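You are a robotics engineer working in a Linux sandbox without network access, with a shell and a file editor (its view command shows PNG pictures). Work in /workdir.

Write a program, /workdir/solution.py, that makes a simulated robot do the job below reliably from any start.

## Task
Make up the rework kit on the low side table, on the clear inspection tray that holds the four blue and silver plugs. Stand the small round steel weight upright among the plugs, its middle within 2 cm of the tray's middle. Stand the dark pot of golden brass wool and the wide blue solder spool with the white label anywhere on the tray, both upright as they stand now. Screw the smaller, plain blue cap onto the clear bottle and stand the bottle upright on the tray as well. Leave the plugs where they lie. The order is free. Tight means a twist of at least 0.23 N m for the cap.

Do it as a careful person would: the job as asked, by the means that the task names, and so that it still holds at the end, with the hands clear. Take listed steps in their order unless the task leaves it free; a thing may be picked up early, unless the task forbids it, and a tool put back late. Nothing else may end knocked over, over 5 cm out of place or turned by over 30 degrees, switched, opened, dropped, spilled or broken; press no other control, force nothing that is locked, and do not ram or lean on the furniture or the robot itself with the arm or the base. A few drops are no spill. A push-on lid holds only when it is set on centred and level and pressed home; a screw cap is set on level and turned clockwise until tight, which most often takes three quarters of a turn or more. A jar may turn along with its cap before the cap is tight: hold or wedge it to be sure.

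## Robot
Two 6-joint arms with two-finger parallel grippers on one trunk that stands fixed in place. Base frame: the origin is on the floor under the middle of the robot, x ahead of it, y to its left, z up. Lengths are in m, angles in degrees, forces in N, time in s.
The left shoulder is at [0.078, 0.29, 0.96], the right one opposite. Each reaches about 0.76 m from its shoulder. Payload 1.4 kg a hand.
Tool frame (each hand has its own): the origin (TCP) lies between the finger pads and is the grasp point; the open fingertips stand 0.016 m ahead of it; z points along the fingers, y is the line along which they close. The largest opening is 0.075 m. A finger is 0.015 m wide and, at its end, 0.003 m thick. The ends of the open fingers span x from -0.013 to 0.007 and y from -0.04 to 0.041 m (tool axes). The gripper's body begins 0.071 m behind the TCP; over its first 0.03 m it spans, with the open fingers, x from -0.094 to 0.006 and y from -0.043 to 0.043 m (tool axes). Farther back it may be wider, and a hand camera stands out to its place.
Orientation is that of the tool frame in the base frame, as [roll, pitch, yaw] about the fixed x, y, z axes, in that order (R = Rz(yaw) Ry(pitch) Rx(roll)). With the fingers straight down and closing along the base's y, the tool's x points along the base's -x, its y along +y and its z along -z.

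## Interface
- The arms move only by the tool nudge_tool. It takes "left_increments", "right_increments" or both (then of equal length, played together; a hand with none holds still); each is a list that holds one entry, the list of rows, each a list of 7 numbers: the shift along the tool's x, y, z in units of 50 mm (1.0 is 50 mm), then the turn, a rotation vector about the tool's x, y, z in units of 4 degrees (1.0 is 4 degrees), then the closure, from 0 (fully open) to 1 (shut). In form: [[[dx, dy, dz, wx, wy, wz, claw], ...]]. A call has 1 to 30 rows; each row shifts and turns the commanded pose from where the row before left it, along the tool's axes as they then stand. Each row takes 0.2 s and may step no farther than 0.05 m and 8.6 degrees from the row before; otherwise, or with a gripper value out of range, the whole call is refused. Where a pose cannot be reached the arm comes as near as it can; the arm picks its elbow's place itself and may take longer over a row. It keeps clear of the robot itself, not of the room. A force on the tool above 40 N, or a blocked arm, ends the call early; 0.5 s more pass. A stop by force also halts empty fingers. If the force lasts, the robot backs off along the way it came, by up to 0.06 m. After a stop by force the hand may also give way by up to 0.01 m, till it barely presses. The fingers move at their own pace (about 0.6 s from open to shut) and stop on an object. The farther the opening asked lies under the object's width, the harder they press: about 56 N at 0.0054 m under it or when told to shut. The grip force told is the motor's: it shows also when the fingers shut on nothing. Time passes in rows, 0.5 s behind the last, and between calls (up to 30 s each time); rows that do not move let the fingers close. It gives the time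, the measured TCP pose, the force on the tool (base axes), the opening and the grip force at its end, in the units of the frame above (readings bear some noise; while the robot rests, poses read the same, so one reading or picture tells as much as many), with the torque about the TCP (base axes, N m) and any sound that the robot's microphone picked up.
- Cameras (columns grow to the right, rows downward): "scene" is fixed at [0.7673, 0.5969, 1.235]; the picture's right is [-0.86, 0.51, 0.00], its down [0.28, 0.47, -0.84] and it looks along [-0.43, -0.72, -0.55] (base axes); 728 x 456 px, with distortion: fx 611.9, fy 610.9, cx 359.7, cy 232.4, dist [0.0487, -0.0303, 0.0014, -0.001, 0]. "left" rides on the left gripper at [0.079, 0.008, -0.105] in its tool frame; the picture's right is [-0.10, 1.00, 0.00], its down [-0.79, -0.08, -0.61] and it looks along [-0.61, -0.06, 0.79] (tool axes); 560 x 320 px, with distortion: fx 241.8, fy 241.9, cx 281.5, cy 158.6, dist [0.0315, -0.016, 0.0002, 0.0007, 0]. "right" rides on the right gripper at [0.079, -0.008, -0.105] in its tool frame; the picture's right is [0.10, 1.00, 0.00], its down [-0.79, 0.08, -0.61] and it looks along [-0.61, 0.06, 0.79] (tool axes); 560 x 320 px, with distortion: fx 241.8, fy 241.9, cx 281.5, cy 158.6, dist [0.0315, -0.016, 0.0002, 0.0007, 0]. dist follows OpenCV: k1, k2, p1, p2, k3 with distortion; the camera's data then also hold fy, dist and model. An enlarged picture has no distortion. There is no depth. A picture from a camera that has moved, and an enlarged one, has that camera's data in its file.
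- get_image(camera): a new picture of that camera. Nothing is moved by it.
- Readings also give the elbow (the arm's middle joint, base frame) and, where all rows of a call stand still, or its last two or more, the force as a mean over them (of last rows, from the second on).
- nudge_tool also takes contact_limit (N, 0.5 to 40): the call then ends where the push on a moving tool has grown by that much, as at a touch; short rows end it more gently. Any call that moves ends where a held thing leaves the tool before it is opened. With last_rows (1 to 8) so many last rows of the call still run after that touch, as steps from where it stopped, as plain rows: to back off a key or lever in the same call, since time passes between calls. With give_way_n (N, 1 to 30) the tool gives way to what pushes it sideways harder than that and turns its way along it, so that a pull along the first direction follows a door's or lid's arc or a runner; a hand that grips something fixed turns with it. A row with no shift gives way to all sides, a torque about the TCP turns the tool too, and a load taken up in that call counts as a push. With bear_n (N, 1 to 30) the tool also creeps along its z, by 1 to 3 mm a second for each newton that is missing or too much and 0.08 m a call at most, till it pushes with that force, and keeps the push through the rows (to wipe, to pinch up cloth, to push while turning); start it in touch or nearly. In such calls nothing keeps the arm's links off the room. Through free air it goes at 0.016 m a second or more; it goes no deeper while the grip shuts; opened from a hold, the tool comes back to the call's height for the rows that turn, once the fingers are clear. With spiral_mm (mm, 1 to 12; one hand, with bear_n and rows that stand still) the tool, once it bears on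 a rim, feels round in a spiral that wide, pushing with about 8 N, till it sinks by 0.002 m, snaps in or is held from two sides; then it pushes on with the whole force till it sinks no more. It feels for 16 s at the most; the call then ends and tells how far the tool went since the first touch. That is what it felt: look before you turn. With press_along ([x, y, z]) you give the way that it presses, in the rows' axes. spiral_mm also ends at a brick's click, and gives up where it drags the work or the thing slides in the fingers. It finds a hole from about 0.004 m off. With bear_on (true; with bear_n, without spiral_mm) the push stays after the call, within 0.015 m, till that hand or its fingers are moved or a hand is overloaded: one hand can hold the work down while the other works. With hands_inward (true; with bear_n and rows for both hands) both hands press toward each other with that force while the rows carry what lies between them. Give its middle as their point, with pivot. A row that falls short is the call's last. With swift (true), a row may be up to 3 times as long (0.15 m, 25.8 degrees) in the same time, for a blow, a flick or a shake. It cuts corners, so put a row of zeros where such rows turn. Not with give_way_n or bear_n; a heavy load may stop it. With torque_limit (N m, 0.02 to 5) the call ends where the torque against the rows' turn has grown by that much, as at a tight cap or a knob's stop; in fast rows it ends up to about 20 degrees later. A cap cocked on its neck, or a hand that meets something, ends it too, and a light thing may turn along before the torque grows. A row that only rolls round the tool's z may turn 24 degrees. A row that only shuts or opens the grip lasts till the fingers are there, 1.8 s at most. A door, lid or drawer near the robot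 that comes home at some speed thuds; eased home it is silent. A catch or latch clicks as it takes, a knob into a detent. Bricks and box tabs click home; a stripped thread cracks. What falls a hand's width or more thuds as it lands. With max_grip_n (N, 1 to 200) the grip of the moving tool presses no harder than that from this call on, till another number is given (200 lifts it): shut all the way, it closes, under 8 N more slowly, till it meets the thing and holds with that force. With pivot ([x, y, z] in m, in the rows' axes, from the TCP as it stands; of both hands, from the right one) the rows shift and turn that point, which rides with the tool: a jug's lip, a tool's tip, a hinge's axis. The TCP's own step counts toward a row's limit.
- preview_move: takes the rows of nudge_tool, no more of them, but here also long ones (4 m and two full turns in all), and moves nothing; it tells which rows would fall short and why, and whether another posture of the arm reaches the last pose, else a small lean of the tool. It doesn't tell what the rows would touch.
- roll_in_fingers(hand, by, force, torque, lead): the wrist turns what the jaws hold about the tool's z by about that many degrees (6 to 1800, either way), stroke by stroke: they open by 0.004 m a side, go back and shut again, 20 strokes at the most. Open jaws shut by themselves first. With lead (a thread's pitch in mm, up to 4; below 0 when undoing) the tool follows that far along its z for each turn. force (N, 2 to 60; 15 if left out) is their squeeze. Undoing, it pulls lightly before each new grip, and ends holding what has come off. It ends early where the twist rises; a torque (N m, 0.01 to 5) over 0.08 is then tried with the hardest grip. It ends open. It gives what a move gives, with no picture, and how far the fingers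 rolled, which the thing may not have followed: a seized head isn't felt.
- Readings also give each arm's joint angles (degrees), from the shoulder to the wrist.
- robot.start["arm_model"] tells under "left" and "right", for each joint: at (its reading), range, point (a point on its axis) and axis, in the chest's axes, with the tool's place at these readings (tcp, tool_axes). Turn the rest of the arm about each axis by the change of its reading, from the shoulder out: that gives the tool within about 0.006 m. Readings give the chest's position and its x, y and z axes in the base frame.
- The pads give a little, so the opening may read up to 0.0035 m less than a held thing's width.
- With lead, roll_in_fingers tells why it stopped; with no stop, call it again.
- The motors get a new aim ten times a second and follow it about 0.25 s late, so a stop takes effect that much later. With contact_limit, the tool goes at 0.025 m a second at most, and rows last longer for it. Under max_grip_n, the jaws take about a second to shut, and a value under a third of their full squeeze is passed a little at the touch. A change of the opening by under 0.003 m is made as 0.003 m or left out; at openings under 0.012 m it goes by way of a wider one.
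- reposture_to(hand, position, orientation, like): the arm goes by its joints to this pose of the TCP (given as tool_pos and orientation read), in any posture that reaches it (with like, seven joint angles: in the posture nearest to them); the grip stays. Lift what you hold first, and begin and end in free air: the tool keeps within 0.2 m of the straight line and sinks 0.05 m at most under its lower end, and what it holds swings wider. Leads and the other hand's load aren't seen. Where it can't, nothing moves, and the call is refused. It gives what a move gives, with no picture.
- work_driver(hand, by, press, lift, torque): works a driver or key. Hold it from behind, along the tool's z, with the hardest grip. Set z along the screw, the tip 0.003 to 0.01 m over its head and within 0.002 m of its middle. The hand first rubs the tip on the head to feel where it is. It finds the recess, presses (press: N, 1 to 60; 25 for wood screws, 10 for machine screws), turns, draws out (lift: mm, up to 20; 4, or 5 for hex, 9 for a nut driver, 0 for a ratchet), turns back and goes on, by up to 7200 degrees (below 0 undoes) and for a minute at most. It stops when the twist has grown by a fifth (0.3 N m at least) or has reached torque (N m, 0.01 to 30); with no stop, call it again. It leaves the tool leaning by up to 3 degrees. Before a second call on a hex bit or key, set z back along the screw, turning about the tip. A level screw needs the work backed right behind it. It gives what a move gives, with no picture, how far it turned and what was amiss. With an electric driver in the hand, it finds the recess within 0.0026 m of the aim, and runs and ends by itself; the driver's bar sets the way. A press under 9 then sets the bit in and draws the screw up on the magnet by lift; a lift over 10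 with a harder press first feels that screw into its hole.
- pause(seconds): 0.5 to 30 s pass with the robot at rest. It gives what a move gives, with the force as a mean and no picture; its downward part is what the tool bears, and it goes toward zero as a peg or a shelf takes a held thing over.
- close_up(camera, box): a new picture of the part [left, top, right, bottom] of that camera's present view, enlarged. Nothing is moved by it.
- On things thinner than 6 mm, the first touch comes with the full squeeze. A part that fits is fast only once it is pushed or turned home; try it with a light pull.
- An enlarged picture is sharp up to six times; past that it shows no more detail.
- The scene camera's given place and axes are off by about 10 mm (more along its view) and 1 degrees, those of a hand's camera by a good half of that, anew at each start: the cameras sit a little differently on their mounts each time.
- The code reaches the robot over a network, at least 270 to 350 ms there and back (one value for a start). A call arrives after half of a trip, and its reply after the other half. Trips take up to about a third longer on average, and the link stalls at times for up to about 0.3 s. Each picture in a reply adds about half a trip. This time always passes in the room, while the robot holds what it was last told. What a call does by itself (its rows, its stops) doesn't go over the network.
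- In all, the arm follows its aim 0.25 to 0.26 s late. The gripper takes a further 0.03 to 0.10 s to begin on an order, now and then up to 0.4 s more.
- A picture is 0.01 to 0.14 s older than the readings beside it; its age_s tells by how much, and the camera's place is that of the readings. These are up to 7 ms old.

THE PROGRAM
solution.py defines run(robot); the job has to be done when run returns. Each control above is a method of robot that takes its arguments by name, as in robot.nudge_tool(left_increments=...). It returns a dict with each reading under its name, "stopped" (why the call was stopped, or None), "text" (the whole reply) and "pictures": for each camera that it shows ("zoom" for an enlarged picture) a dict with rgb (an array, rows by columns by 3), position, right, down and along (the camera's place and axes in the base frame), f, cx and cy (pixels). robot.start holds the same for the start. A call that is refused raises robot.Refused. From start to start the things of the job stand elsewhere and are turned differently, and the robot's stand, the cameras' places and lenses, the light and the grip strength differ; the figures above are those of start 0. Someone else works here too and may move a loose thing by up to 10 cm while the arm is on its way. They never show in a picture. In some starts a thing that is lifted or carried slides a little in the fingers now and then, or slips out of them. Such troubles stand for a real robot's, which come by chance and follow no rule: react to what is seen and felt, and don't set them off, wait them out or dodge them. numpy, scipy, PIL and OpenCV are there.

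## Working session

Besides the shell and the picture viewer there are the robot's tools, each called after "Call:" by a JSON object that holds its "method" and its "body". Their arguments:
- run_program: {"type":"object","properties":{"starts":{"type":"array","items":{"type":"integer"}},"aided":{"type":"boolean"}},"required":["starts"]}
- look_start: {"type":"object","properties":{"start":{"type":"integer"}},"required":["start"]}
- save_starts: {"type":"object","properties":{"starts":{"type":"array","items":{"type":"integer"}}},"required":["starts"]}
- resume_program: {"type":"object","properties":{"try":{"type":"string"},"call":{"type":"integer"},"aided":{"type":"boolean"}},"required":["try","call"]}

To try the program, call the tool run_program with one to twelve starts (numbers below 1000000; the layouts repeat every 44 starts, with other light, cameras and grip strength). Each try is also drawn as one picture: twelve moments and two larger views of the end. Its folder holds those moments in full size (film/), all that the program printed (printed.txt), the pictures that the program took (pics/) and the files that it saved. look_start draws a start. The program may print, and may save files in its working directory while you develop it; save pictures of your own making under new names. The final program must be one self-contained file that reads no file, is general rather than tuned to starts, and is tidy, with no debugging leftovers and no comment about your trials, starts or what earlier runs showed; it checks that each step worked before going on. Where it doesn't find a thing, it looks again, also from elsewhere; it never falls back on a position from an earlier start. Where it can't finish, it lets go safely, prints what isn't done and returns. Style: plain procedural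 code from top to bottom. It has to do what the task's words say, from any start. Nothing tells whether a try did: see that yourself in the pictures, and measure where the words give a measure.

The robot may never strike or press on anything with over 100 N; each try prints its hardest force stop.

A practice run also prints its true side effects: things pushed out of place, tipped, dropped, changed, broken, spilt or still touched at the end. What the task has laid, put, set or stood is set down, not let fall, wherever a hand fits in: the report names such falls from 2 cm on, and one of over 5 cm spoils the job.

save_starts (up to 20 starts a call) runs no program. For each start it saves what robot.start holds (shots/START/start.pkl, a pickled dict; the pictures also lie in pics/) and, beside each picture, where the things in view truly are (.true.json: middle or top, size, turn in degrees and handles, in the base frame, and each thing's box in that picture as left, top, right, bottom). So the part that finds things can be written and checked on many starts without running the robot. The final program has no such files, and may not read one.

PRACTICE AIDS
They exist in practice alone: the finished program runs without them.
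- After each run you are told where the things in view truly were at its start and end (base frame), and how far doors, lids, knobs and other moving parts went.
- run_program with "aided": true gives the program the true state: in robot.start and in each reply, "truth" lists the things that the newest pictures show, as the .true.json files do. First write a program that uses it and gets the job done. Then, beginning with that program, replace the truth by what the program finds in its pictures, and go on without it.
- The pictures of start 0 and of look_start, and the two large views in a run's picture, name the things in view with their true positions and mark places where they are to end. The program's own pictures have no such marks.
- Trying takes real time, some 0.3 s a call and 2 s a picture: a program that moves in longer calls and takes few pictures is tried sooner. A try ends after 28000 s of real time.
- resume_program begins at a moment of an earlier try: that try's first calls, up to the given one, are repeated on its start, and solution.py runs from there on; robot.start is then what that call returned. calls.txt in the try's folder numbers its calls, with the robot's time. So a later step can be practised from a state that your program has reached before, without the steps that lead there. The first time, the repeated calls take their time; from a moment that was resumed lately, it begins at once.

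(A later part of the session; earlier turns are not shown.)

```bash
cd /workdir && cat src/c_body.py src/d_plan.py
```

```text
# ----------------------------------------------------------------------------------------------
# Clearances
# ----------------------------------------------------------------------------------------------
JOINT_RANGES = np.array([[-110, -88, ELBOW_BEND, -88, -88, -118], [110, 118, 175, 88, 88, 118]])
JOINT_MARGINS = np.array([5, 5, 10, 6, 6, 7])
AMPLE_ROOM = 2.5

# Corners of a finger: x, y outward of its pad, z.
FINGER_CORNERS = [(0.005, 0.0, 0.016), (-0.008, 0.0, 0.016), (-0.014, 0.0, 0.009), (0.005, 0.003, 0.016),
                  (0.006, 0.0, -0.06), (0.006, 0.024, -0.055), (-0.06, 0.0, -0.06), (-0.06, 0.02, -0.06)]


def hand_spheres(opening):
    """Rows of x, y, z and radius that fill the hand, in the tool's frame."""
    rows = []
    for s in (-1, 1):
        for z, back, thick in ((0.014, -0.008, 0.003), (0.005, -0.015, 0.004), (-0.005, -0.022, 0.006),
                               (-0.016, -0.029, 0.009), (-0.03, -0.038, 0.014), (-0.048, -0.05, 0.022)):
            r = thick / 2
            rows += [(x, s * (opening / 2 + r), z, r) for x in np.linspace(back + r, 0.006 - r, 4)]
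        rows += [(x, s * (opening / 2 + 0.012), -0.062, 0.012) for x in (-0.005, -0.03, -0.055, -0.082)]
    rows += [(x, y, -0.08, 0.012) for x in (-0.082, -0.056, -0.03, -0.005) for y in (-0.032, 0.0, 0.032)]
    rows += [(-0.0435, 0.0, z, 0.033) for z in (-0.11, -0.14, -0.17)]
    rows += [(x, 0.0, -0.114, 0.008) for x in (0.0, 0.02, 0.04, 0.06)]
    rows += [(x, y, z, r) for x, z, r in ((0.092, -0.117, 0.008), (0.081, -0.108, 0.012)) for y in (-0.012, 0.012)]
    return np.array(rows)


def arm_spheres(hand, positions, axes, opening):
    """Centres (poses by spheres) and radii of spheres that fill an arm and its hand."""
    _, places, directions = posture(hand, positions, axes)
    shoulder, elbow, fourth, wrist = (places[:, j] for j in (1, 2, 3, 4))
    crook = elbow + 0.045 * np.cross(unit(fourth - elbow), directions[:, 2])
    links = [(shoulder + t * (elbow - shoulder), 0.04) for t in (0.25, 0.5, 0.75, 1.0)]
    links += [(crook + t * (fourth - crook), 0.04) for t in np.linspace(0, 1, 6)]
    links += [((fourth + wrist) / 2, 0.04), (wrist - 0.055 * directions[:, 4], 0.036),
              ((fourth + wrist) / 2 - 0.04 * directions[:, 4], 0.036)]
    rows = hand_spheres(opening)
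    centres = positions[:, None] + rows[:, :3] @ axes.transpose(0, 2, 1)
    return (np.concatenate([centres, np.stack([centre for centre, _ in links], 1)], 1),
            np.r_[rows[:, 3], [radius for _, radius in links]])


def block(low, high, margin, origin=np.zeros(3), axes=np.eye(3), is_round=False):
    """An obstacle: a box, or a cylinder along its z, and the margin to keep from it."""
    low, high = np.array(low, float), np.array(high, float)
    return origin + axes @ (low + high) / 2, axes, (high - low) / 2, margin, is_round


def machine_blocks():
    origin, axes = job["machine"]
    blocks = [block(low, high, 0.018, origin, axes) for low, high in (
        ((0.0, -0.32, 0.0), (1.0, 0.32, 0.74)), ((0.04, -0.32, 0.0), (1.0, 0.32, 1.5)),
        ((-0.11, 0.03, 0.83), (0.1, 0.11, 0.885)), ((-0.47, 0.165, 1.13), (0.1, 0.26, 1.45)),
        ((-0.15, 0.165, 0.95), (0.1, 0.26, 1.45)))]
    hub = origin + axes @ REEL, axes @ turn([-np.pi / 2, 0, 0])
    blocks += [block((-r, -r, near), (r, r, 0.045), 0.018, *hub, True) for r, near in ((0.105, -0.02), (0.015, -0.09))]
    for a, b in zip(TAPE, TAPE[1:]):
        along = unit(b - a)
        across = unit(np.cross(UP, along))
        frame = axes @ np.column_stack([along, across, np.cross(along, across)])
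        blocks.append(block((0, -0.012, -0.002), (np.linalg.norm(b - a), 0.012, 0.002), 0.018, origin + axes @ a, frame))
    return blocks


def obstacles(ignore):
    """The table, the robot's stand, the machine and the things. Unfound things may stand anywhere."""
    floor = TABLE_TOP + max([0.146 if "bottle" in name else 0.06 for name in job["lost"]], default=0)
    blocks = [block((0.2, -1, 0), (1.5, 1, floor), 0.002), block((-0.13, -0.435, 0.79), (0.16, 0.435, 0.86), 0.012),
              block((-0.1, -0.1, 0), (0.11, 0.1, 0.8), 0.012), block((-0.07, -0.035, 0.8), (0.02, 0.035, 1.6), 0.012)]
    poses = {name: (place_of(name), axes_of(name)) for name in standing() if name not in ignore}
    poses.update({name: (foot, np.eye(3)) for name, foot in job["imagined"].items()})
    for name, pose in poses.items():
        if name == "tray":
            blocks += [block((x - a, y - b, 0), (x + a, y + b, top), margin, *pose) for x, y, a, b, top, margin in TRAY_PARTS]
        else:
            margin = 0.009 if "bottle" in name else 0.006
            blocks += [block((-r, -r, low), (r, r, high), margin, *pose, True) for r, low, high in DRUMS[name]]
    return blocks + machine_blocks()


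def load_spheres(name):
    """Spheres, in the tool's frame, that fill a held thing."""
    position, axes = own_pose(name)
    radius, _, top = DRUMS[name][0]
    rows = [(*((radius - 0.004) * n + z * UP), 0.004) for n in level(np.arange(12) * np.pi / 6)
            for z in np.linspace(0.004, top - 0.004, 2 + int(top / 0.04))] + [(0, 0, 0.004, 0.004)]
    return np.array([(*(position + axes @ row[:3]), row[3]) for row in rows])


def sphere_gaps(centres, radii, others, other_radii):
    """The least gap between each pose's spheres and one other set of spheres."""
    gaps, radii = np.full(len(centres), np.inf), radii + np.zeros(centres.shape[:2])
    near = (abs(centres - np.clip(centres, others.min(0), others.max(0))).max(2) < radii + 0.07).any(1)
    centres, radii, others, other_radii = (np.float32(a) for a in (centres[near], radii[near], others, other_radii))
    square = (centres ** 2).sum(-1)[..., None] + (others ** 2).sum(-1) - 2 * centres @ others.T
    gaps[near] = (np.sqrt(np.maximum(square, 0)) - radii[..., None] - other_radii).min((-1, -2))
    return gaps


def room(hand, ways, opening, ignore=(), extra=0.0, in_transit=False):
    """For each way the tightest clearance, in units of its margin: under 1 it is too tight."""
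    if len(ways) > 1 and ways.size > 5 * 600:
        halves = zip(np.array_split(ways, 2), np.array_split(extra + 0 * ways[..., 0], 2))
        return np.concatenate([room(hand, half, opening, ignore, more, in_transit) for half, more in halves])
    positions, axes = pose_of(ways.reshape(-1, 5))
    angles = posture(hand, positions, axes)[0]
    result = (np.minimum(angles - JOINT_RANGES[0], JOINT_RANGES[1] - angles) / JOINT_MARGINS).min(1)
    chosen = np.flatnonzero(result > 0)
    centres, radii = arm_spheres(hand, positions[chosen], axes[chosen], opening)
    for name in load_of(hand) if in_transit else []:
        rows = load_spheres(name)
        centres = np.hstack([centres, positions[chosen, None] + rows[:, :3] @ axes[chosen].transpose(0, 2, 1)])
        radii = np.r_[radii, rows[:, 3]]
    radii = radii + (extra + 0 * ways[..., 0]).reshape(-1, 1)[chosen]
    ratios = np.full(radii.shape, AMPLE_ROOM)
    for middle, frame, half, margin, is_round in obstacles(ignore):
        reach = abs(frame) @ half + AMPLE_ROOM * margin
        near = abs(centres[..., 2] - middle[2]) < reach[2] + radii
        over = abs((centres[near] - middle) @ frame)
        over = (np.column_stack([np.hypot(over[:, 0], over[:, 1]), over[:, 2]]) - half[1:]) if is_round else over - half
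        gaps = np.linalg.norm(np.maximum(over, 0), axis=1) + np.minimum(over.max(1), 0) - radii[near]
        ratios[near] = np.minimum(ratios[near], gaps / margin)
    result[chosen] = np.minimum(result[chosen], ratios.min(1))
    if in_transit:
        position, frame = true_pose(other_hand(hand))
        others, other_radii = arm_spheres(other_hand(hand), position[None], frame[None], FULL_OPENING)
        result[chosen] = np.minimum(result[chosen], sphere_gaps(centres, radii, others[0], other_radii) / 0.008)
    return result.reshape(ways.shape[:-1])


# ----------------------------------------------------------------------------------------------
# Planning
# ----------------------------------------------------------------------------------------------
# How a thing is gripped: the height over its foot, its width there, and the height that the open fingers pass over.
GRIPS = {"weight": (0.023, 0.0316, 0.027), "pot": (0.023, 0.055, 0.027), "spool": (0.032, 0.0676, 0.04),
         "cap": (0.021, 0.047, 0.026), "bottle": (0.131, 0.036, 0.136), "capped bottle": (0.134, 0.047, 0.144)}
SQUAT = ("weight", "pot", "spool")
NECK_TOP, CAP_SEAT, SHOULDER, STROKE_HEIGHT, STROKE_OPENING = 0.136, 0.12, 0.104, 0.139, 0.061
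TILTS = np.array([-42, -36, 0, 15, 30, 40, 46, 51, 56, 61, 66, 72, 80.0])
SKEWS = np.array([-80, -60, -42, -26, -12, 0, 12, 26, 42, 60, 80.0])
LIFTS = np.array([0.04, 0.031, 0.023, 0.016])
SIDE_GAP, UPRIGHT = 0.062, 7


def opening_for(name):
    return min(GRIPS[name][1] + 0.02, FULL_OPENING)


def clearing_lift(name):
    """How far above its grip the open fingers are clear of a thing."""
    return GRIPS[name][2] - GRIPS[name][0] + 0.018


def ways_at(hand, points, tilts, skews):
    """The ways at each point, tilt and skew from the arm's own bearing."""
    ways = np.zeros((len(points), len(tilts), len(skews), 5))
    ways[..., :3], ways[..., 4] = points[:, None, None], tilts[:, None]
    ways[..., 3] = bearing(hand, points)[:, None, None] + skews
    return ways


def merits_of(hand, ways, opening, ignore, clear):
    """How freely the hand comes to each way and leaves it, upward or sideways. Under 1 it is tight."""
    def more_room(*shifts):
        fine = rooms > 0.55
        others = [np.maximum(room(hand, shifted(ways, lift, back)[fine], opening, ignore), least) for lift, back, least in shifts]
        rooms[fine] = np.minimum(rooms[fine], np.max(others, 0))

    rooms = room(hand, ways, opening, ignore)
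    more_room((LIFTS[-1], 0, -np.inf))
    more_room((clear + 0.008, 0, -np.inf), (LIFTS[-1], SIDE_GAP, -np.inf))
    more_room((LIFTS[1], 0, 1.0))
    more_room((clear + 0.035, 0, 1.3))
    return np.where(rooms > 0.55, rooms - 3 * np.maximum(1 - rooms, 0), -np.inf)


def best_ways(hand, name, feet, ignore, axis=UP):
    """For a thing at each foot, and for each tilt that the hand has with it upright: the best grip's merit and way."""
    along = np.degrees(np.arctan2(axis[1], axis[0])) - bearing(hand, feet[0])
    skews = SKEWS if axis is UP else np.r_[SKEWS, (along + 90) % 180 - 90]
    points = feet + GRIPS[name][0] * axis
    points[:, 2] = np.maximum(points[:, 2], TABLE_TOP + 0.021)
    ways = ways_at(hand, points, TILTS, skews)
    ahead = level(np.radians(ways[..., 3]))
    ways[..., 4] -= np.degrees(np.arctan2(ahead @ axis, axis[2]))
    askew = abs(np.cross(UP, ahead) @ axis)
    merits = merits_of(hand, ways, opening_for(name), ignore, clearing_lift(name))
    merits = np.where(askew < 0.14, merits - 4 * askew - abs(skews) / 150 - np.maximum(TILTS, -4 * TILTS)[:, None] / 200, -np.inf)
    best = merits.argmax(2)[..., None]
    return np.take_along_axis(merits, best, 2)[..., 0], np.take_along_axis(ways, best[..., None], 2)[:, :, 0]


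def set_down_merits(hand, name, feet, ignore):
    """By foot and by the tilt of the grip. A squat thing may lean a little as it is set down."""
    merits = best_ways(hand, name, feet, ignore)[0]
    if name in SQUAT:
        leaning = np.where(np.diff(TILTS) < 7, merits[:, 1:] - 0.6, -np.inf)
        merits[:, :-1] = np.maximum(merits[:, :-1], leaning)
    return merits


def grips_on(name):
    """For each hand, the merits and ways of its grips on a thing where it is. Grips that have failed count less."""
    axis = axes_of(name)[:, 2] if lean_of(name) > UPRIGHT else UP
    grips = {hand: [part[0] for part in best_ways(hand, name, place_of(name)[None], (name,), axis)] for hand in HANDS}
    for hand, tilt in job["failed grips"].get(name, []):
        merits, ways = grips[hand]
        merits -= 0.2 + 0.5 * (abs(ways[:, 4] - tilt) < 3)
    return grips


def plan_carry(name, goals, costs):
    """The best carry to one of the goals, or else to a spot where the thing can be gripped anew.

    Returns the hand, the way to take the thing, and that spot (None if there is no need for one).
    """
    here = grips_on(name)
    there = {hand: set_down_merits(hand, name, goals, (name,)) - costs[:, None] for hand in HANDS}

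    def best_carry(ends):
        merits = np.array([np.minimum(here[hand][0], ends[hand]) + (here[hand][0] + ends[hand]) / 10 for hand in HANDS])
        side, end, tilt = np.unravel_index(merits.argmax(), merits.shape)
        return merits.max(), HANDS[side], here[HANDS[side]][1][tilt], end

    merit, hand, way, _ = best_carry(there)
    spots = free_spots(name)
    if merit < 0.5 and len(spots):
        midway = {side: best_ways(side, name, spots, (name,))[0] for side in HANDS}
        onward = np.max([np.minimum(midway[side], there[side].max(0)).max(1) for side in HANDS], 0)
        detours = 0.8 + np.linalg.norm(spots - place_of(name), axis=1)
        relay = best_carry({side: np.minimum(midway[side], onward[:, None]) - detours[:, None] for side in HANDS})
        if relay[0] > merit:
            return relay[1], relay[2], spots[relay[3]]
    return (hand, way, None) if merit > -np.inf else None


def ways_to_set(hand, name, feet, leans, skews):
    """The ways that stand the held thing at each foot, leaning by so many degrees."""
    foot, axes = own_pose(name)
    ways = ways_at(hand, feet, np.degrees(np.arctan2(-axes[0, 2], -axes[2, 2])) + leans, skews)
    ways[..., :3] -= pose_of(ways)[1] @ foot
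    ways[..., 2] += DRUMS[name][0][0] * abs(np.sin(np.radians(leans)))[:, None]
    return ways


def plan_set_down(hand, name, goals, costs):
    """How the held thing can be set down, the best first: the goal's number, the lean and the skew."""
    leans = np.array([0, -3, 3, -6, 6, -10, 10.0] if name in SQUAT else [0, -2, 2.0])
    skews = np.arange(-80, 81, 8.0)
    ignore = ("bottle",) if name == "cap" and goals[0, 2] > TABLE_TOP + SHOULDER else ()
    merits = merits_of(hand, ways_to_set(hand, name, goals, leans, skews), opening_for(name), ignore, clearing_lift(name))
    merits -= abs(skews) / 150 + abs(leans)[:, None] / 8 + costs[:, None, None]
    choices = []
    while merits.max(initial=-np.inf) > -np.inf and len(choices) < 4:
        goal, lean, skew = np.unravel_index(merits.argmax(), merits.shape)
        choices.append((goal, leans[lean], skews[skew]))
        merits[np.ix_(np.linalg.norm(goals - goals[goal], axis=1) < 0.04, leans == leans, abs(skews - skews[skew]) < 20)] = -np.inf
    return choices


def on_tray(spots):
    return place_of("tray") + spots @ axes_of("tray").T


def table_points():
    """Points known to be over the table: the tray's corners, and where things have stood."""
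    corners = on_tray(np.column_stack([QUADRANTS * TRAY_HALF, np.zeros(4)])) if "tray" in job["known"] else []
    return [*corners, *job["table points"]]


def free_spots(name):
    """Free places for a thing beside the tray, inside the span of the points known to be over the table."""
    radius, hull = DRUMS[name][0][0], cv2.convexHull(np.float32(table_points())[:, :2].copy())
    spots = grid(np.array([0.5, 0.0, TABLE_TOP]), 0.4, 0.02)
    spots = spots[[cv2.pointPolygonTest(hull, spot[:2].tolist(), True) > radius - 0.026 for spot in spots]]
    beside = (abs((spots - place_of("tray")) @ axes_of("tray"))[:, :2] - TRAY_HALF).max(1)
    return spots[has_room(name, spots, 0.02) & (beside > radius + 0.02)]


def bay_spots(name, bay):
    """Free places for a thing in a bay, in the tray's frame, and what each costs."""
    slack = 0.041 - DRUMS[name][0][0]
    shifts = grid(np.zeros(3), slack, slack)
    spots = shifts + [*bay, TRAY_FLOOR]
    free = has_room(name, on_tray(spots), 0.005)
    return spots[free], np.linalg.norm(shifts[free], axis=1) / slack / 3


def tray_spots(name):
    """For each place on the tray that a thing may take: its spots, and what each costs."""
    if name != "weight":
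        return {tuple(bay): bay_spots(name, bay) for bay in BAYS}
    shifts = np.vstack([np.zeros(3), *(far * level(np.arange(8) * np.pi / 4) for far in (0.004, 0.008))])
    return {"middle": (shifts + TRAY_CROSS * UP, np.linalg.norm(shifts, axis=1) / 0.008)}


def worth_left(later, taken):
    """How well the things that come later can be set down, when they share out the other places."""
    worths = []
    for name in later:
        worths.append({})
        for place, (spots, costs) in tray_spots(name).items():
            merits = [(set_down_merits(hand, name, on_tray(spots[::2]), later) - costs[::2, None])[:, TILTS <= (56 if name in SQUAT else 90)].max()
                      for hand in HANDS if len(spots) and place != taken]
            worths[-1][place] = max(merits + [-6.0])
    return max(sum(worth[place] for worth, place in zip(worths, share))
               for share in itertools.product(*worths) if len(set(share)) == len(share))


def goal_spots(name, later):
    """A thing's spots in the tray's frame. They cost more where they hinder the things that come later."""
    offers = {place: offer for place, offer in tray_spots(name).items() if len(offer[0])}
    worths = []
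    for place, (spots, costs) in offers.items():
        job["imagined"] = {name: on_tray(spots[costs.argmin()])}
        worths.append(worth_left(later, place) if len(offers) > 1 else 0)
    job["imagined"] = {}
    return (np.vstack([np.zeros((0, 3))] + [spots for spots, _ in offers.values()]),
            np.hstack([[]] + [costs + max(worths) - worth for (_, costs), worth in zip(offers.values(), worths)]))


def plan_hold(foot):
    """How one hand holds the bottle's body at this foot while the other turns the cap.

    Returns the merit, the hand that turns, the holder's way and the ways at a stroke's start and end.
    """
    ignore, best = ("bottle", "capped bottle", "cap"), (-np.inf, None, None, None, None)
    for capper, holder in (HANDS, HANDS[::-1]):
        heights = np.array([[0.055], [0.065], [0.074], [0.083]])
        holds = shifted(ways_at(holder, foot[None], np.array([68, 72, 76, 80.0]), SKEWS[2:-2])[0], heights, 0.004)
        hold_merits = merits_of(holder, holds, FULL_OPENING, ignore, SHOULDER + 0.018 - heights)
        holds, hold_merits = holds[hold_merits > -np.inf], hold_merits[hold_merits > -np.inf]
        sweeps = ways_at(capper, (foot + STROKE_HEIGHT * UP)[None], np.array([0, 15, 30, 42.0]), np.arange(110, -111, -10.0))[0]
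        for sweep, merits in zip(sweeps, merits_of(capper, sweeps, STROKE_OPENING, ignore, clearing_lift("capped bottle"))):
            sweep, merits = sweep[merits > -np.inf], merits[merits > -np.inf]
            centres, radii = arm_spheres(capper, *pose_of(sweep), STROKE_OPENING)
            for hold, hold_merit in zip(holds, hold_merits) if len(sweep) > 3 else ():
                others, other_radii = arm_spheres(holder, *pose_of(hold[None]), FULL_OPENING)
                gaps = sphere_gaps(centres, radii, others[0], other_radii) / 0.006
                both = np.minimum(np.minimum(merits, hold_merit), np.where(gaps > 0.6, np.minimum(gaps, 4 * gaps - 3), -np.inf))
                for steps in (3, 4, 6):
                    for first, last in zip(range(len(sweep)), range(steps, len(sweep))):
                        merit = both[first:last + 1].min() + steps / 8 - abs(hold[3] - bearing(holder, hold)) / 200 - sweep[0, 4] / 40
                        if merit > best[0] and sweep[first, 3] - sweep[last, 3] < 10 * steps + 1:
                            best = (merit, capper, hold, sweep[first], sweep[last])
    return best


def capping_spots(name, least):
    """Free spots where the cap can be tightened with more than this merit, and what each costs."""
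    spots = free_spots(name)
    merits = np.array([plan_hold(spot)[0] for spot in spots])
    fine = merits > least
    return spots[fine], merits.max(initial=least) - merits[fine] + 2 * np.linalg.norm(spots[fine] - place_of(name), axis=1)


def to_polar(hand, way):
    swing = bearing(hand, way)
    return np.array([swing, np.linalg.norm((way[:3] - ARM_BASE[hand])[:2]), way[2], (way[3] - swing + 180) % 360 - 180, way[4]])


def from_polar(hand, polar):
    places = ARM_BASE[hand] + polar[..., 1:2] * level(np.radians(polar[..., 0]))
    return np.stack([places[..., 0], places[..., 1], polar[..., 2], polar[..., 0] + polar[..., 3], polar[..., 4]], -1)


def fall_risk(hand, routes):
    """A load is best carried low, and not over the plugs or the other things."""
    risk = np.zeros(routes.shape[:-1])
    for name in load_of(hand):
        positions, axes = pose_of(routes)
        feet = positions + axes @ own_pose(name)[0]
        risk += 12 * np.maximum(feet[..., 2] - TABLE_TOP - 0.025, 0)
        plugs = on_tray(np.column_stack([PLUG_PLACES, np.zeros(4)]))
        for point in [*plugs, *(place_of(other) for other in standing() if other != "tray")]:
            risk += np.clip((DRUMS[name][0][0] + 0.045 - np.linalg.norm((feet - point)[..., :2], axis=-1)) / 0.02, 0, 2)
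    return risk


def plan_route(hand, goal):
    """A clear route of three legs from where the hand is to the goal, as a row of ways, or None."""
    ends = np.array([way_of(*true_pose(hand)), goal])
    opening, polar = job["reading"][hand + "_grip_width"], np.array([to_polar(hand, way) for way in ends])
    needed = np.minimum(room(hand, ends, opening, in_transit=True) - 0.1, 1)
    spread = np.array([8, 0.05, 0.035, 10, 0 if load_of(hand) else 10])
    vias = np.array([np.clip(polar, [-180, 0, z, -180, -90], [180, far, 2, 180, 90])
                     for z in np.arange(0.72, 1.0, 0.03) for far in (1, 0.5, 0.42, 0.34)])
    vias = np.concatenate([vias, [polar[0] + [[1 / 3], [2 / 3]] * (polar[1] - polar[0])]])
    for attempt in range(14):
        corners = np.concatenate([polar[:1] + 0 * vias[:, :1], vias, polar[1:] + 0 * vias[:, :1]], 1)
        routes = from_polar(hand, np.linspace(corners[:, :-1], corners[:, 1:], 12, axis=2)).reshape(len(vias), -1, 5)
        steps = np.linalg.norm(np.diff(routes, axis=1, prepend=routes[:, :1]) * [1, 1, 1, 0.002, 0.002], axis=2)
        gone = steps.cumsum(1)
        left = gone[:, -1:] - gone
        rooms = room(hand, routes, opening, (), np.clip(np.minimum(gone, left) / 5 - 0.003, 0, 0.012), True)
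        lack = np.maximum(np.minimum(np.minimum(needed[0] + gone * 5, needed[1] + left * 5), 1) - rooms, 0)
        costs = (steps * (1 + fall_risk(hand, routes))).sum(1) - 0.1 * rooms.mean(1) + steps.max(1) + lack.max(1) + 3 * lack.mean(1)
        fine = lack.max(1) < 0.05 * attempt + 0.01
        if attempt > 2 * len(load_of(hand)) and fine.any():
            return routes[np.where(fine, costs, np.inf).argmin()]
        elite, noise = vias[np.argsort(costs)[:5]], job["random"].standard_normal((40, 2, 5))
        shares = np.sort(job["random"].uniform(-0.2, 1.2, (15, 2, 5)).clip(0, 1), axis=1)
        vias = np.concatenate([elite, np.tile(elite, (8, 1, 1)) + noise * spread * np.linspace(0.2, 1, 40)[:, None, None],
                               polar[0] + shares * (polar[1] - polar[0]) + noise[:15] * spread + [0, -0.03, 0.03, 0, 0]])
    return None


def table_middle():
    points = [place_of(name) for name in standing()] or [np.array([0.5, 0.0, 0.0])]
    return np.r_[(np.min(points, 0) + np.max(points, 0))[:2] / 2, TABLE_TOP]


def parking_ways(hand):
    """Ways near the shoulder from which an idle hand overlooks the table, the best first."""
    side = 1 if hand == "left" else -1
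    polar = np.array([(side * swing, radius, z, 0, 28) for swing in (-15, 0, 15, 30) for radius in (0.17, 0.21)
                      for z in (0.91, 0.95) for _ in range(3)])
    ways = from_polar(hand, polar)
    toward = table_middle() - ways[:, :3]
    aside = np.tile([0, 15, 30], len(ways) // 3)
    ways[:, 3] = np.degrees(np.arctan2(toward[:, 1], toward[:, 0])) + side * aside
    rooms = room(hand, ways, FULL_OPENING, extra=0.01)
    return ways[np.argsort(abs(side * polar[:, 0] - 15) / 60 + aside / 60 + 3 * polar[:, 1] - np.minimum(rooms, 1.6))]


def viewing_ways(hand, point):
    """Ways from which the hand's camera has this point in sight, the best first."""
    ways = ways_at(hand, np.tile(point, (4, 1)), np.arange(0, 46, 15.0), SKEWS[2:-2])
    sight = unit(np.array([0.035, 0, 0]) - CAMERA_ON_TOOL)
    distances = np.array([0.26, 0.31, 0.37, 0.44])[:, None, None]
    ways[..., :3] -= (pose_of(ways)[1] @ (CAMERA_ON_TOOL + distances[..., None] * sight)[..., None])[..., 0]
    rooms = room(hand, ways, FULL_OPENING, extra=0.02)
    merits = rooms / 4 - 4 * distances - abs(SKEWS[2:-2]) / 200 - ways[..., 4] / 100
    return ways[rooms > 1][np.argsort(-merits[rooms > 1])]
```

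```bash
cd /workdir && cat src/e_move.py src/f_look.py
```

```text
# ----------------------------------------------------------------------------------------------
# Moving
# ----------------------------------------------------------------------------------------------
LOST_MOTION = np.array([0.38, 1.15, 0.45, 0.45, 0.45, 0.45])
JOINT_GRAIN = np.array([0.06, 0.08, 0.12, 0.2, 0.2, 0.3])


def order(control, **arguments):
    """Gives the robot an order and keeps the readings that come back."""
    reading = job["reading"] = getattr(job["robot"], control)(**arguments)
    for name, hand in list(job["held"].items()):
        if reading[hand + "_grip_width"] < 0.006:
            print(f"The {name} has slipped out of the {hand} hand.")
            position = place_of(name)
            del job["held"][name]
            put(name, np.r_[position[:2], TABLE_TOP])
            mark_lost(name)
    return reading


def mark_lost(name):
    job["lost"][name] = place_of(name)
    job["known"].discard(name)


def jolt(hand, distance):
    """The farther an arm has moved, the less the estimate of its errors still holds."""
    slot, kept = SLOT[hand + " play"], np.exp(-distance / 0.06)
    job["state"][slot] *= kept
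    job["cover"][slot, :] *= kept
    job["cover"][:, slot] *= kept
    widen(hand + " play", SPREADS[hand + " play"] * np.sqrt(1 - kept ** 2))
    widen(hand + " joints", np.full(6, np.radians(0.2) * np.sqrt(distance)))


def rows_between(start, end, claw, step):
    shift, spin = end[0] - start[0], turn_vector(start[1].T @ end[1])
    count = int(np.ceil(max(np.linalg.norm(shift) / step, np.linalg.norm(spin) / (4 * step), 1)))
    return [[*map(float, shift @ start[1] @ turn(spin * i / count) / count / 0.05),
             *map(float, np.degrees(spin) / count / 4), claw] for i in range(count)]


def aims_for(hand, poses):
    """Poses to ask of the motors for these true ones: a joint that turns back first loses some way."""
    angles, lean, aims = posture(hand, *read_pose(hand))[0], job["lean"][hand], []
    first_lean = lean
    for pose in poses:
        position, axes = motor_pose(hand, *pose)
        new_angles, places, directions = posture(hand, position, axes)
        change, angles = new_angles - angles, new_angles
        half = LOST_MOTION / 2 * [1, 0.4 + 1.3 * np.linalg.norm((position - ARM_BASE[hand])[:2]), 1, 1, 1, 1]
        lean = np.where(abs(change) > JOINT_GRAIN, np.sign(change) * half, np.clip(lean + change, -half, half))
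        more = np.radians(np.where(abs(change) > JOINT_GRAIN, lean - first_lean, 0))[:, None] * directions
        aims.append((position + np.cross(more, position - places).sum(0), turn(more.sum(0)) @ axes))
    job["lean"][hand] = lean
    return aims


def play(hand, rows, **options):
    """Runs rows on one arm. Returns why they were stopped, if they were."""
    stopped = None
    for first in range(0, len(rows), 30):
        stopped = stopped or order("nudge_tool", **{hand + "_increments": [rows[first:first + 30]]}, **options)["stopped"]
    jolt(hand, (np.linalg.norm(np.array(rows)[:, :6] * np.repeat([0.05, 0.01], 3), axis=1)).sum())
    if stopped:
        job["lean"][hand] = np.zeros(6)
    return stopped


def move(hand, ways, step=0.025, **options):
    """Takes the tool through these ways. Returns why it was stopped, if it was."""
    aims = [read_pose(hand)] + aims_for(hand, [pose_of(way) for way in ways])
    return play(hand, [row for pair in zip(aims, aims[1:]) for row in rows_between(*pair, job["claw"][hand], step)], **options)


def settle(hand, way, within, tries=5):
    """Corrects for the joints' friction and sag till the tool is at this way."""
    for attempt in range(tries + 1):
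        (position, axes), (aim, aim_axes) = true_pose(hand), pose_of(way)
        if np.linalg.norm((aim - position) * [1, 1, 0.5]) < within and np.linalg.norm(turn_vector(aim_axes.T @ axes)) < 0.02:
            return True
        if attempt == tries or move(hand, [way]):
            return False


def feel_down(hand, way, depth):
    """Steps down over a way till the hand is this far under it, or is held up.

    The arm is soft, so it only bears lightly on what it meets. Returns how far the hand then is
    above the way, and how far its aim has run ahead of it.
    """
    lag, here = 0.0, way_of(*true_pose(hand))
    while here[2] > way[2] - depth and lag < 0.0065:
        aim = np.r_[(way if lag < 0.002 else here)[:2], here[2] - 0.003, (way if lag < 0.002 else here)[3:]]
        stopped, here = move(hand, [aim]), way_of(*true_pose(hand))
        lag = lag + here[2] - aim[2] if here[2] - aim[2] > 0.001 else 0.0
        if stopped:
            break
    return here[2] - way[2], lag


def travel(hand, way):
    """Takes the hand to a way along a clear route. Tells whether it got there."""
    route = plan_route(hand, way)
    if route is None:
        return False
    gone = np.linalg.norm(np.diff(route, axis=0, prepend=route[:1]) * [1, 1, 1, 0.004, 0.004], axis=1).cumsum()
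    stations = np.linspace(0, gone[-1], int(gone[-1] / 0.018) + 2)[1:]
    return not move(hand, np.column_stack([np.interp(stations, gone, column) for column in route.T]))


def park(hand):
    """Draws a hand back to where it is out of the way and overlooks the table."""
    ways = parking_ways(hand)
    there = np.linalg.norm((ways[:8] - way_of(*true_pose(hand))) * [1, 1, 1, 0.003, 0.003], axis=1).min() < 0.04
    return there or any(travel(hand, way) for way in ways[:4])


def grip(hand, opening, **options):
    """Sets the jaws and returns the opening that they reach."""
    job["claw"][hand] = float(np.clip(1 - opening / FULL_OPENING, 0, 1))
    rows = [[0.0] * 6 + [job["claw"][hand]]] * 2
    return order("nudge_tool", **{hand + "_increments": [rows]}, **options)[hand + "_grip_width"]


# ----------------------------------------------------------------------------------------------
# Looking
# ----------------------------------------------------------------------------------------------
# The least score at which a thing counts as seen where it was, and as found somewhere else.
SEEN_SCORE = {"cap": 0.5, "spool": 0.5, "pot": 0.55, "weight": 0.27, "bottle": 0.27, "capped bottle": 0.5,
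              "tray": 0.3}
FOUND_SCORE = {"cap": 0.68, "spool": 0.62, "pot": 0.72, "weight": 0.42, "bottle": 0.42, "capped bottle": 0.68,
               "tray": 0.45}
MACHINE_SCORE = 0.55
SEARCH_ORDER = ("tray", "spool", "pot", "cap", "capped bottle", "bottle", "weight")


def search_tray(views, centre, reach):
    """The tray's best pose: its four blue plugs suggest poses, and its rim and ribs decide."""
    positions, step = grid(centre, reach, 0.006), np.radians(4)
    yaws, suggested = np.arange(0, np.pi, step), []
    plugs = np.array([(x, y + d, PLUG_TOP - 0.006) for x, y in PLUG_PLACES for d in (-0.01, 0.01)])
    around = np.array([(x + d, y, PLUG_TOP - 0.006) for x, y in PLUG_PLACES for d in (-0.03, 0.03)])
    for view in views:
        pose = camera_pose(view)
        blue = (view["planes"][..., BLUE] > 0.25 * view["planes"][..., GREY] + 8) & (view["covered"] == 0)
        blur = 0.006 * view["f"] / np.linalg.norm(centre - pose[0])
        blue = np.minimum(cv2.GaussianBlur(blue.astype(np.float32), (0, 0), blur), 0.3)
        scores = np.array([[sample(blue, project(view, positions[:, None] + points @ turn(UP * yaw).T, pose)[0]).sum(1)
                            for points in (plugs, around)] for yaw in yaws])
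        scores = scores[:, 0] - scores[:, 1]
        for _ in range(12):
            k, i = np.unravel_index(scores.argmax(), scores.shape)
            suggested.append((positions[i], yaws[k]))
            scores[np.ix_(abs(np.sin(yaws - yaws[k])) < 0.2, np.linalg.norm(positions - positions[i], axis=1) < 0.025)] = -9
    best = (-1.0, centre, 0.0)
    for position, yaw in suggested:
        near = grid(position, 0.012, 0.004)
        for angle in yaw + np.radians([-6, -3, 0, 3, 6]):
            scores = evidence(views, "tray", near, turn(UP * angle), 0.005)
            best = max(best, (scores.max(), near[scores.argmax()], angle), key=lambda found: found[0])
    return best


def search_machine(views):
    """The best evidence, position and yaw of the machine. It faces the table, and stands clear of the robot."""
    centre, rough = table_middle() * [1, 1, 0], []
    for yaw in np.radians(np.arange(0, 360, 6)):
        axes = turn(UP * yaw)
        front = max([(point - centre) @ axes[:, 0] for point in table_points()], default=0) + 0.01
        for middle in centre + (grid(np.zeros(3), 0.3, 0.12)[:18] + [front + 0.36, 0, 0]) @ axes.T:
            robot = -middle @ axes
            if robot[0] < -0.1 or abs(robot[1]) > CABINET_HALF + 0.1:
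                near = middle + grid(np.zeros(3), 0.0525, 0.015) @ axes.T
                scores = evidence(views, "machine", near, axes, 0.02)
                rough.append((scores.max(), near[scores.argmax()], yaw))
    best = (-np.inf, centre, 0.0)
    for _, position, rough_yaw in sorted(rough, key=lambda found: -found[0])[:8]:
        for yaw in rough_yaw + np.radians(np.arange(-4, 4.1, 1.0)):
            near = grid(position, 0.027, 0.003)
            scores = evidence(views, "machine", near, turn(UP * yaw), 0.007)
            best = max(best, (scores.max(), near[scores.argmax()], yaw), key=lambda found: found[0])
    return best


def frame_box(camera, points, margin):
    """The part of a camera's view, in its pixels, that holds these points with a margin (m)."""
    view = dict(job["lens"][camera])
    if camera != "scene":
        position, axes = view["tool"] = read_pose(camera)
        view["place"], view["axes"] = position + axes @ view["place"], axes @ view["axes"]
    pixels, depths = project(view, np.array(points))
    pad = margin * view["f"] / np.maximum(depths, 0.05)[:, None]
    size = np.array(view["size"], float)
    low, high = np.clip((pixels - pad).min(0), 0, size), np.clip((pixels + pad).max(0), 0, size)
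    half = size / 2 * np.clip(((high - low) / size).max(), 0.2, 1)
    middle = np.clip((low + high) / 2, half, size - half)
    return [int(round(value)) for value in np.r_[middle - half, middle + half]]


def note_lenses(start):
    """Keeps each camera's lens, and its place in the base frame or on its tool."""
    job["lens"] = {}
    for camera, picture in start["pictures"].items():
        view = make_view(camera, picture)
        lens = {key: view[key] for key in ("camera", "f", "centre", "place", "axes")}
        if camera != "scene":
            position, axes = view["tool"]
            lens["place"], lens["axes"] = (view["place"] - position) @ axes, axes.T @ view["axes"]
        job["lens"][camera] = dict(lens, size=picture["rgb"].shape[1::-1])


def take(camera, points=None, margin=0.04):
    """A new view from a camera: all of it, or enlarged around some points."""
    box = [0, 0, *job["lens"][camera]["size"]] if points is None else frame_box(camera, points, margin)
    return make_view(camera, job["robot"].close_up(camera=camera, box=box)["pictures"]["zoom"])


def where_seen(view, name, reach=0.009):
    """Score, share in sight and position of the best match close to a thing's estimate."""
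    positions = grid(place_of(name), reach, 0.0015)
    scores, shares = match(view, name, positions, axes_of(name), 0.002)
    best = scores.argmax()
    return scores[best], shares[best], positions[best]


def absorb(view):
    """Updates the estimate from a view. Returns the things that it shows where they should be."""
    start, names = job["state"].copy(), [name for name in THINGS if name in job["known"]]
    fingers = [] if view["camera"] == "scene" else ["fingers"]
    view["covered"], view["fields"] = view["border"].copy(), {}
    if fingers and job["cover"].diagonal()[SLOT[view["camera"] + " mount"]][:3].max() > 0.002 ** 2:
        align(view, fingers)
        refine(view, fingers, start)
        start, fingers = job["state"].copy(), []
    view["fields"] = {}
    cover_robot(view)
    if not names:
        return set()
    align(view, names)
    seen, eye = [], camera_pose(view)[0]
    for name in names:
        score, share, position = where_seen(view, name)
        sideways = np.linalg.norm(np.cross(position - place_of(name), unit(position - eye)))
        if score > SEEN_SCORE[name] * min(share / 0.6, 1) and share > 0.25 and sideways < 0.005:
            seen.append(name)
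    if seen:
        refine(view, seen + fingers, start)
    else:
        job["state"] = start
    return set(seen)


def take_all(points=None, margin=0.07):
    """Views from all cameras, enlarged around these points or else around all that is on the table."""
    if points is None:
        corners = [(a * TRAY_HALF[0], b * TRAY_HALF[1], 0) for a in (-1, 1) for b in (-1, 1)]
        points = [place_of(name) + z * UP for name in job["known"] for z in (0, 0.08)] + list(job["lost"].values())
        points += list(on_tray(np.array(corners))) if "tray" in job["known"] else []
    return [take(camera, points, margin) for camera in CAMERAS]


def search_near(views, name, centre, reach):
    """The best score, position and axes of a thing that stands on the table or in the tray."""
    if name == "tray":
        score, position, yaw = search_tray(views, centre, reach)
        return score, position, turn(UP * yaw)
    return (*search(views, name, np.r_[centre[:2], TABLE_TOP], reach), np.eye(3))


def enter(views, name, position, axes):
    """Enters a thing that has been found, and fits it to the views."""
    put(name, position, axes, [0.008, 0.008, 0.0003, 0.002, 0.002, 0.03 if name == "tray" else 0.002])
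    if position[2] < TABLE_TOP + TRAY_FLOOR / 2:
        job["table points"].append(position)
    for view in views:
        absorb(view)


def review():
    """Looks with all cameras, and follows up what is no longer where it was.

    Returns the things that each camera saw in their places, and whether all is as it was.
    """
    views = take_all()
    seen, unchanged = {view["camera"]: absorb(view) for view in views}, True
    for name in standing():
        position, axes = place_of(name), axes_of(name)
        here = evidence(views, name, grid(position, 0.003, 0.0015), axes, 0.003).max()
        if here > FOUND_SCORE[name]:
            continue
        score, elsewhere, axes = search_near(views, name, position, 0.12)
        in_sight = sum(where_seen(view, name)[1] > 0.6 for view in views)
        if score > max(FOUND_SCORE[name], here + 0.1) and np.linalg.norm(elsewhere - position) > 0.005:
            print(f"The {name} has moved.")
            enter(views, name, elsewhere, axes)
        elif in_sight > 1 and not any(name in names for names in seen.values()):
            print(f"The {name} is no longer where it was.")
            mark_lost(name)
        else:
            continue
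        unchanged = False
    return seen, unchanged


def search_lost(views, strictness):
    """Searches the views for all that is lost: where it was last seen, then all over the table."""
    for name in [name for name in SEARCH_ORDER if name in job["lost"]]:
        least = SEEN_SCORE[name] + strictness * (FOUND_SCORE[name] - SEEN_SCORE[name])
        score, position, axes = search_near(views, name, job["lost"][name], 0.3 if name == "tray" else 0.36)
        if score > least:
            enter(views, name, position, axes)


def find_lost():
    """Looks for all that is lost, from ever more places."""
    views = []
    for attempt in range(7):
        if not job["lost"]:
            return
        if attempt:
            hand, point = HANDS[attempt % 2], next(iter(job["lost"].values()))
            park(other_hand(hand))
            point = point + (attempt > 2) * 0.12 * level(np.array(1.6 * attempt))
            any(travel(hand, way) for way in viewing_ways(hand, point)[:4])
        views = views[-4:] + ([take(hand)] if attempt else take_all(margin=0.16))
        for view in views[-1 if attempt else 0:]:
            absorb(view)
        search_lost(views, 1 - attempt / 8)


def survey(start):
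    """Finds the machine, the tray and the things, and the errors of the arms and cameras."""
    note_lenses(start)
    views = [make_view(camera, start["pictures"][camera]) for camera in CAMERAS]
    cover_robot(views[0])
    job["lost"] = {name: np.array([0.55, -0.02, TABLE_TOP]) for name in ("tray", "spool", "pot", "cap")}
    for name in list(job["lost"]):
        score, position, axes = search_near(views[:1], name, job["lost"][name], 0.3 if name == "tray" else 0.36)
        if score > SEEN_SCORE[name]:
            put(name, position, axes)
    for view in views:
        absorb(view)
    # Leaning about its own place, a hand draws its wrist back from whatever may hang above the table.
    starts = {hand: way_of(*true_pose(hand)) for hand in HANDS}
    for headings in ((-20, -5), (-40, -35), (5, 25)):
        for hand, heading in zip(HANDS, headings):
            move(hand, [np.r_[starts[hand][:3] - 0.03 * UP, heading, 30]])
        for hand in HANDS:
            views.append(take(hand))
            absorb(views[-1])
        score, position, yaw = search_machine(views)
        job["machine"] = position, turn(UP * yaw)
        if score > MACHINE_SCORE:
            break
    job["table points"] = [place_of(name) for name in standing()]
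    job["lost"].update(bottle=table_middle(), weight=table_middle())
    for hand in HANDS:
        park(hand)
    views += take_all(margin=0.16)
    for view in views[-3:]:
        absorb(view)
    search_lost(views[1:], 1)
    find_lost()
```

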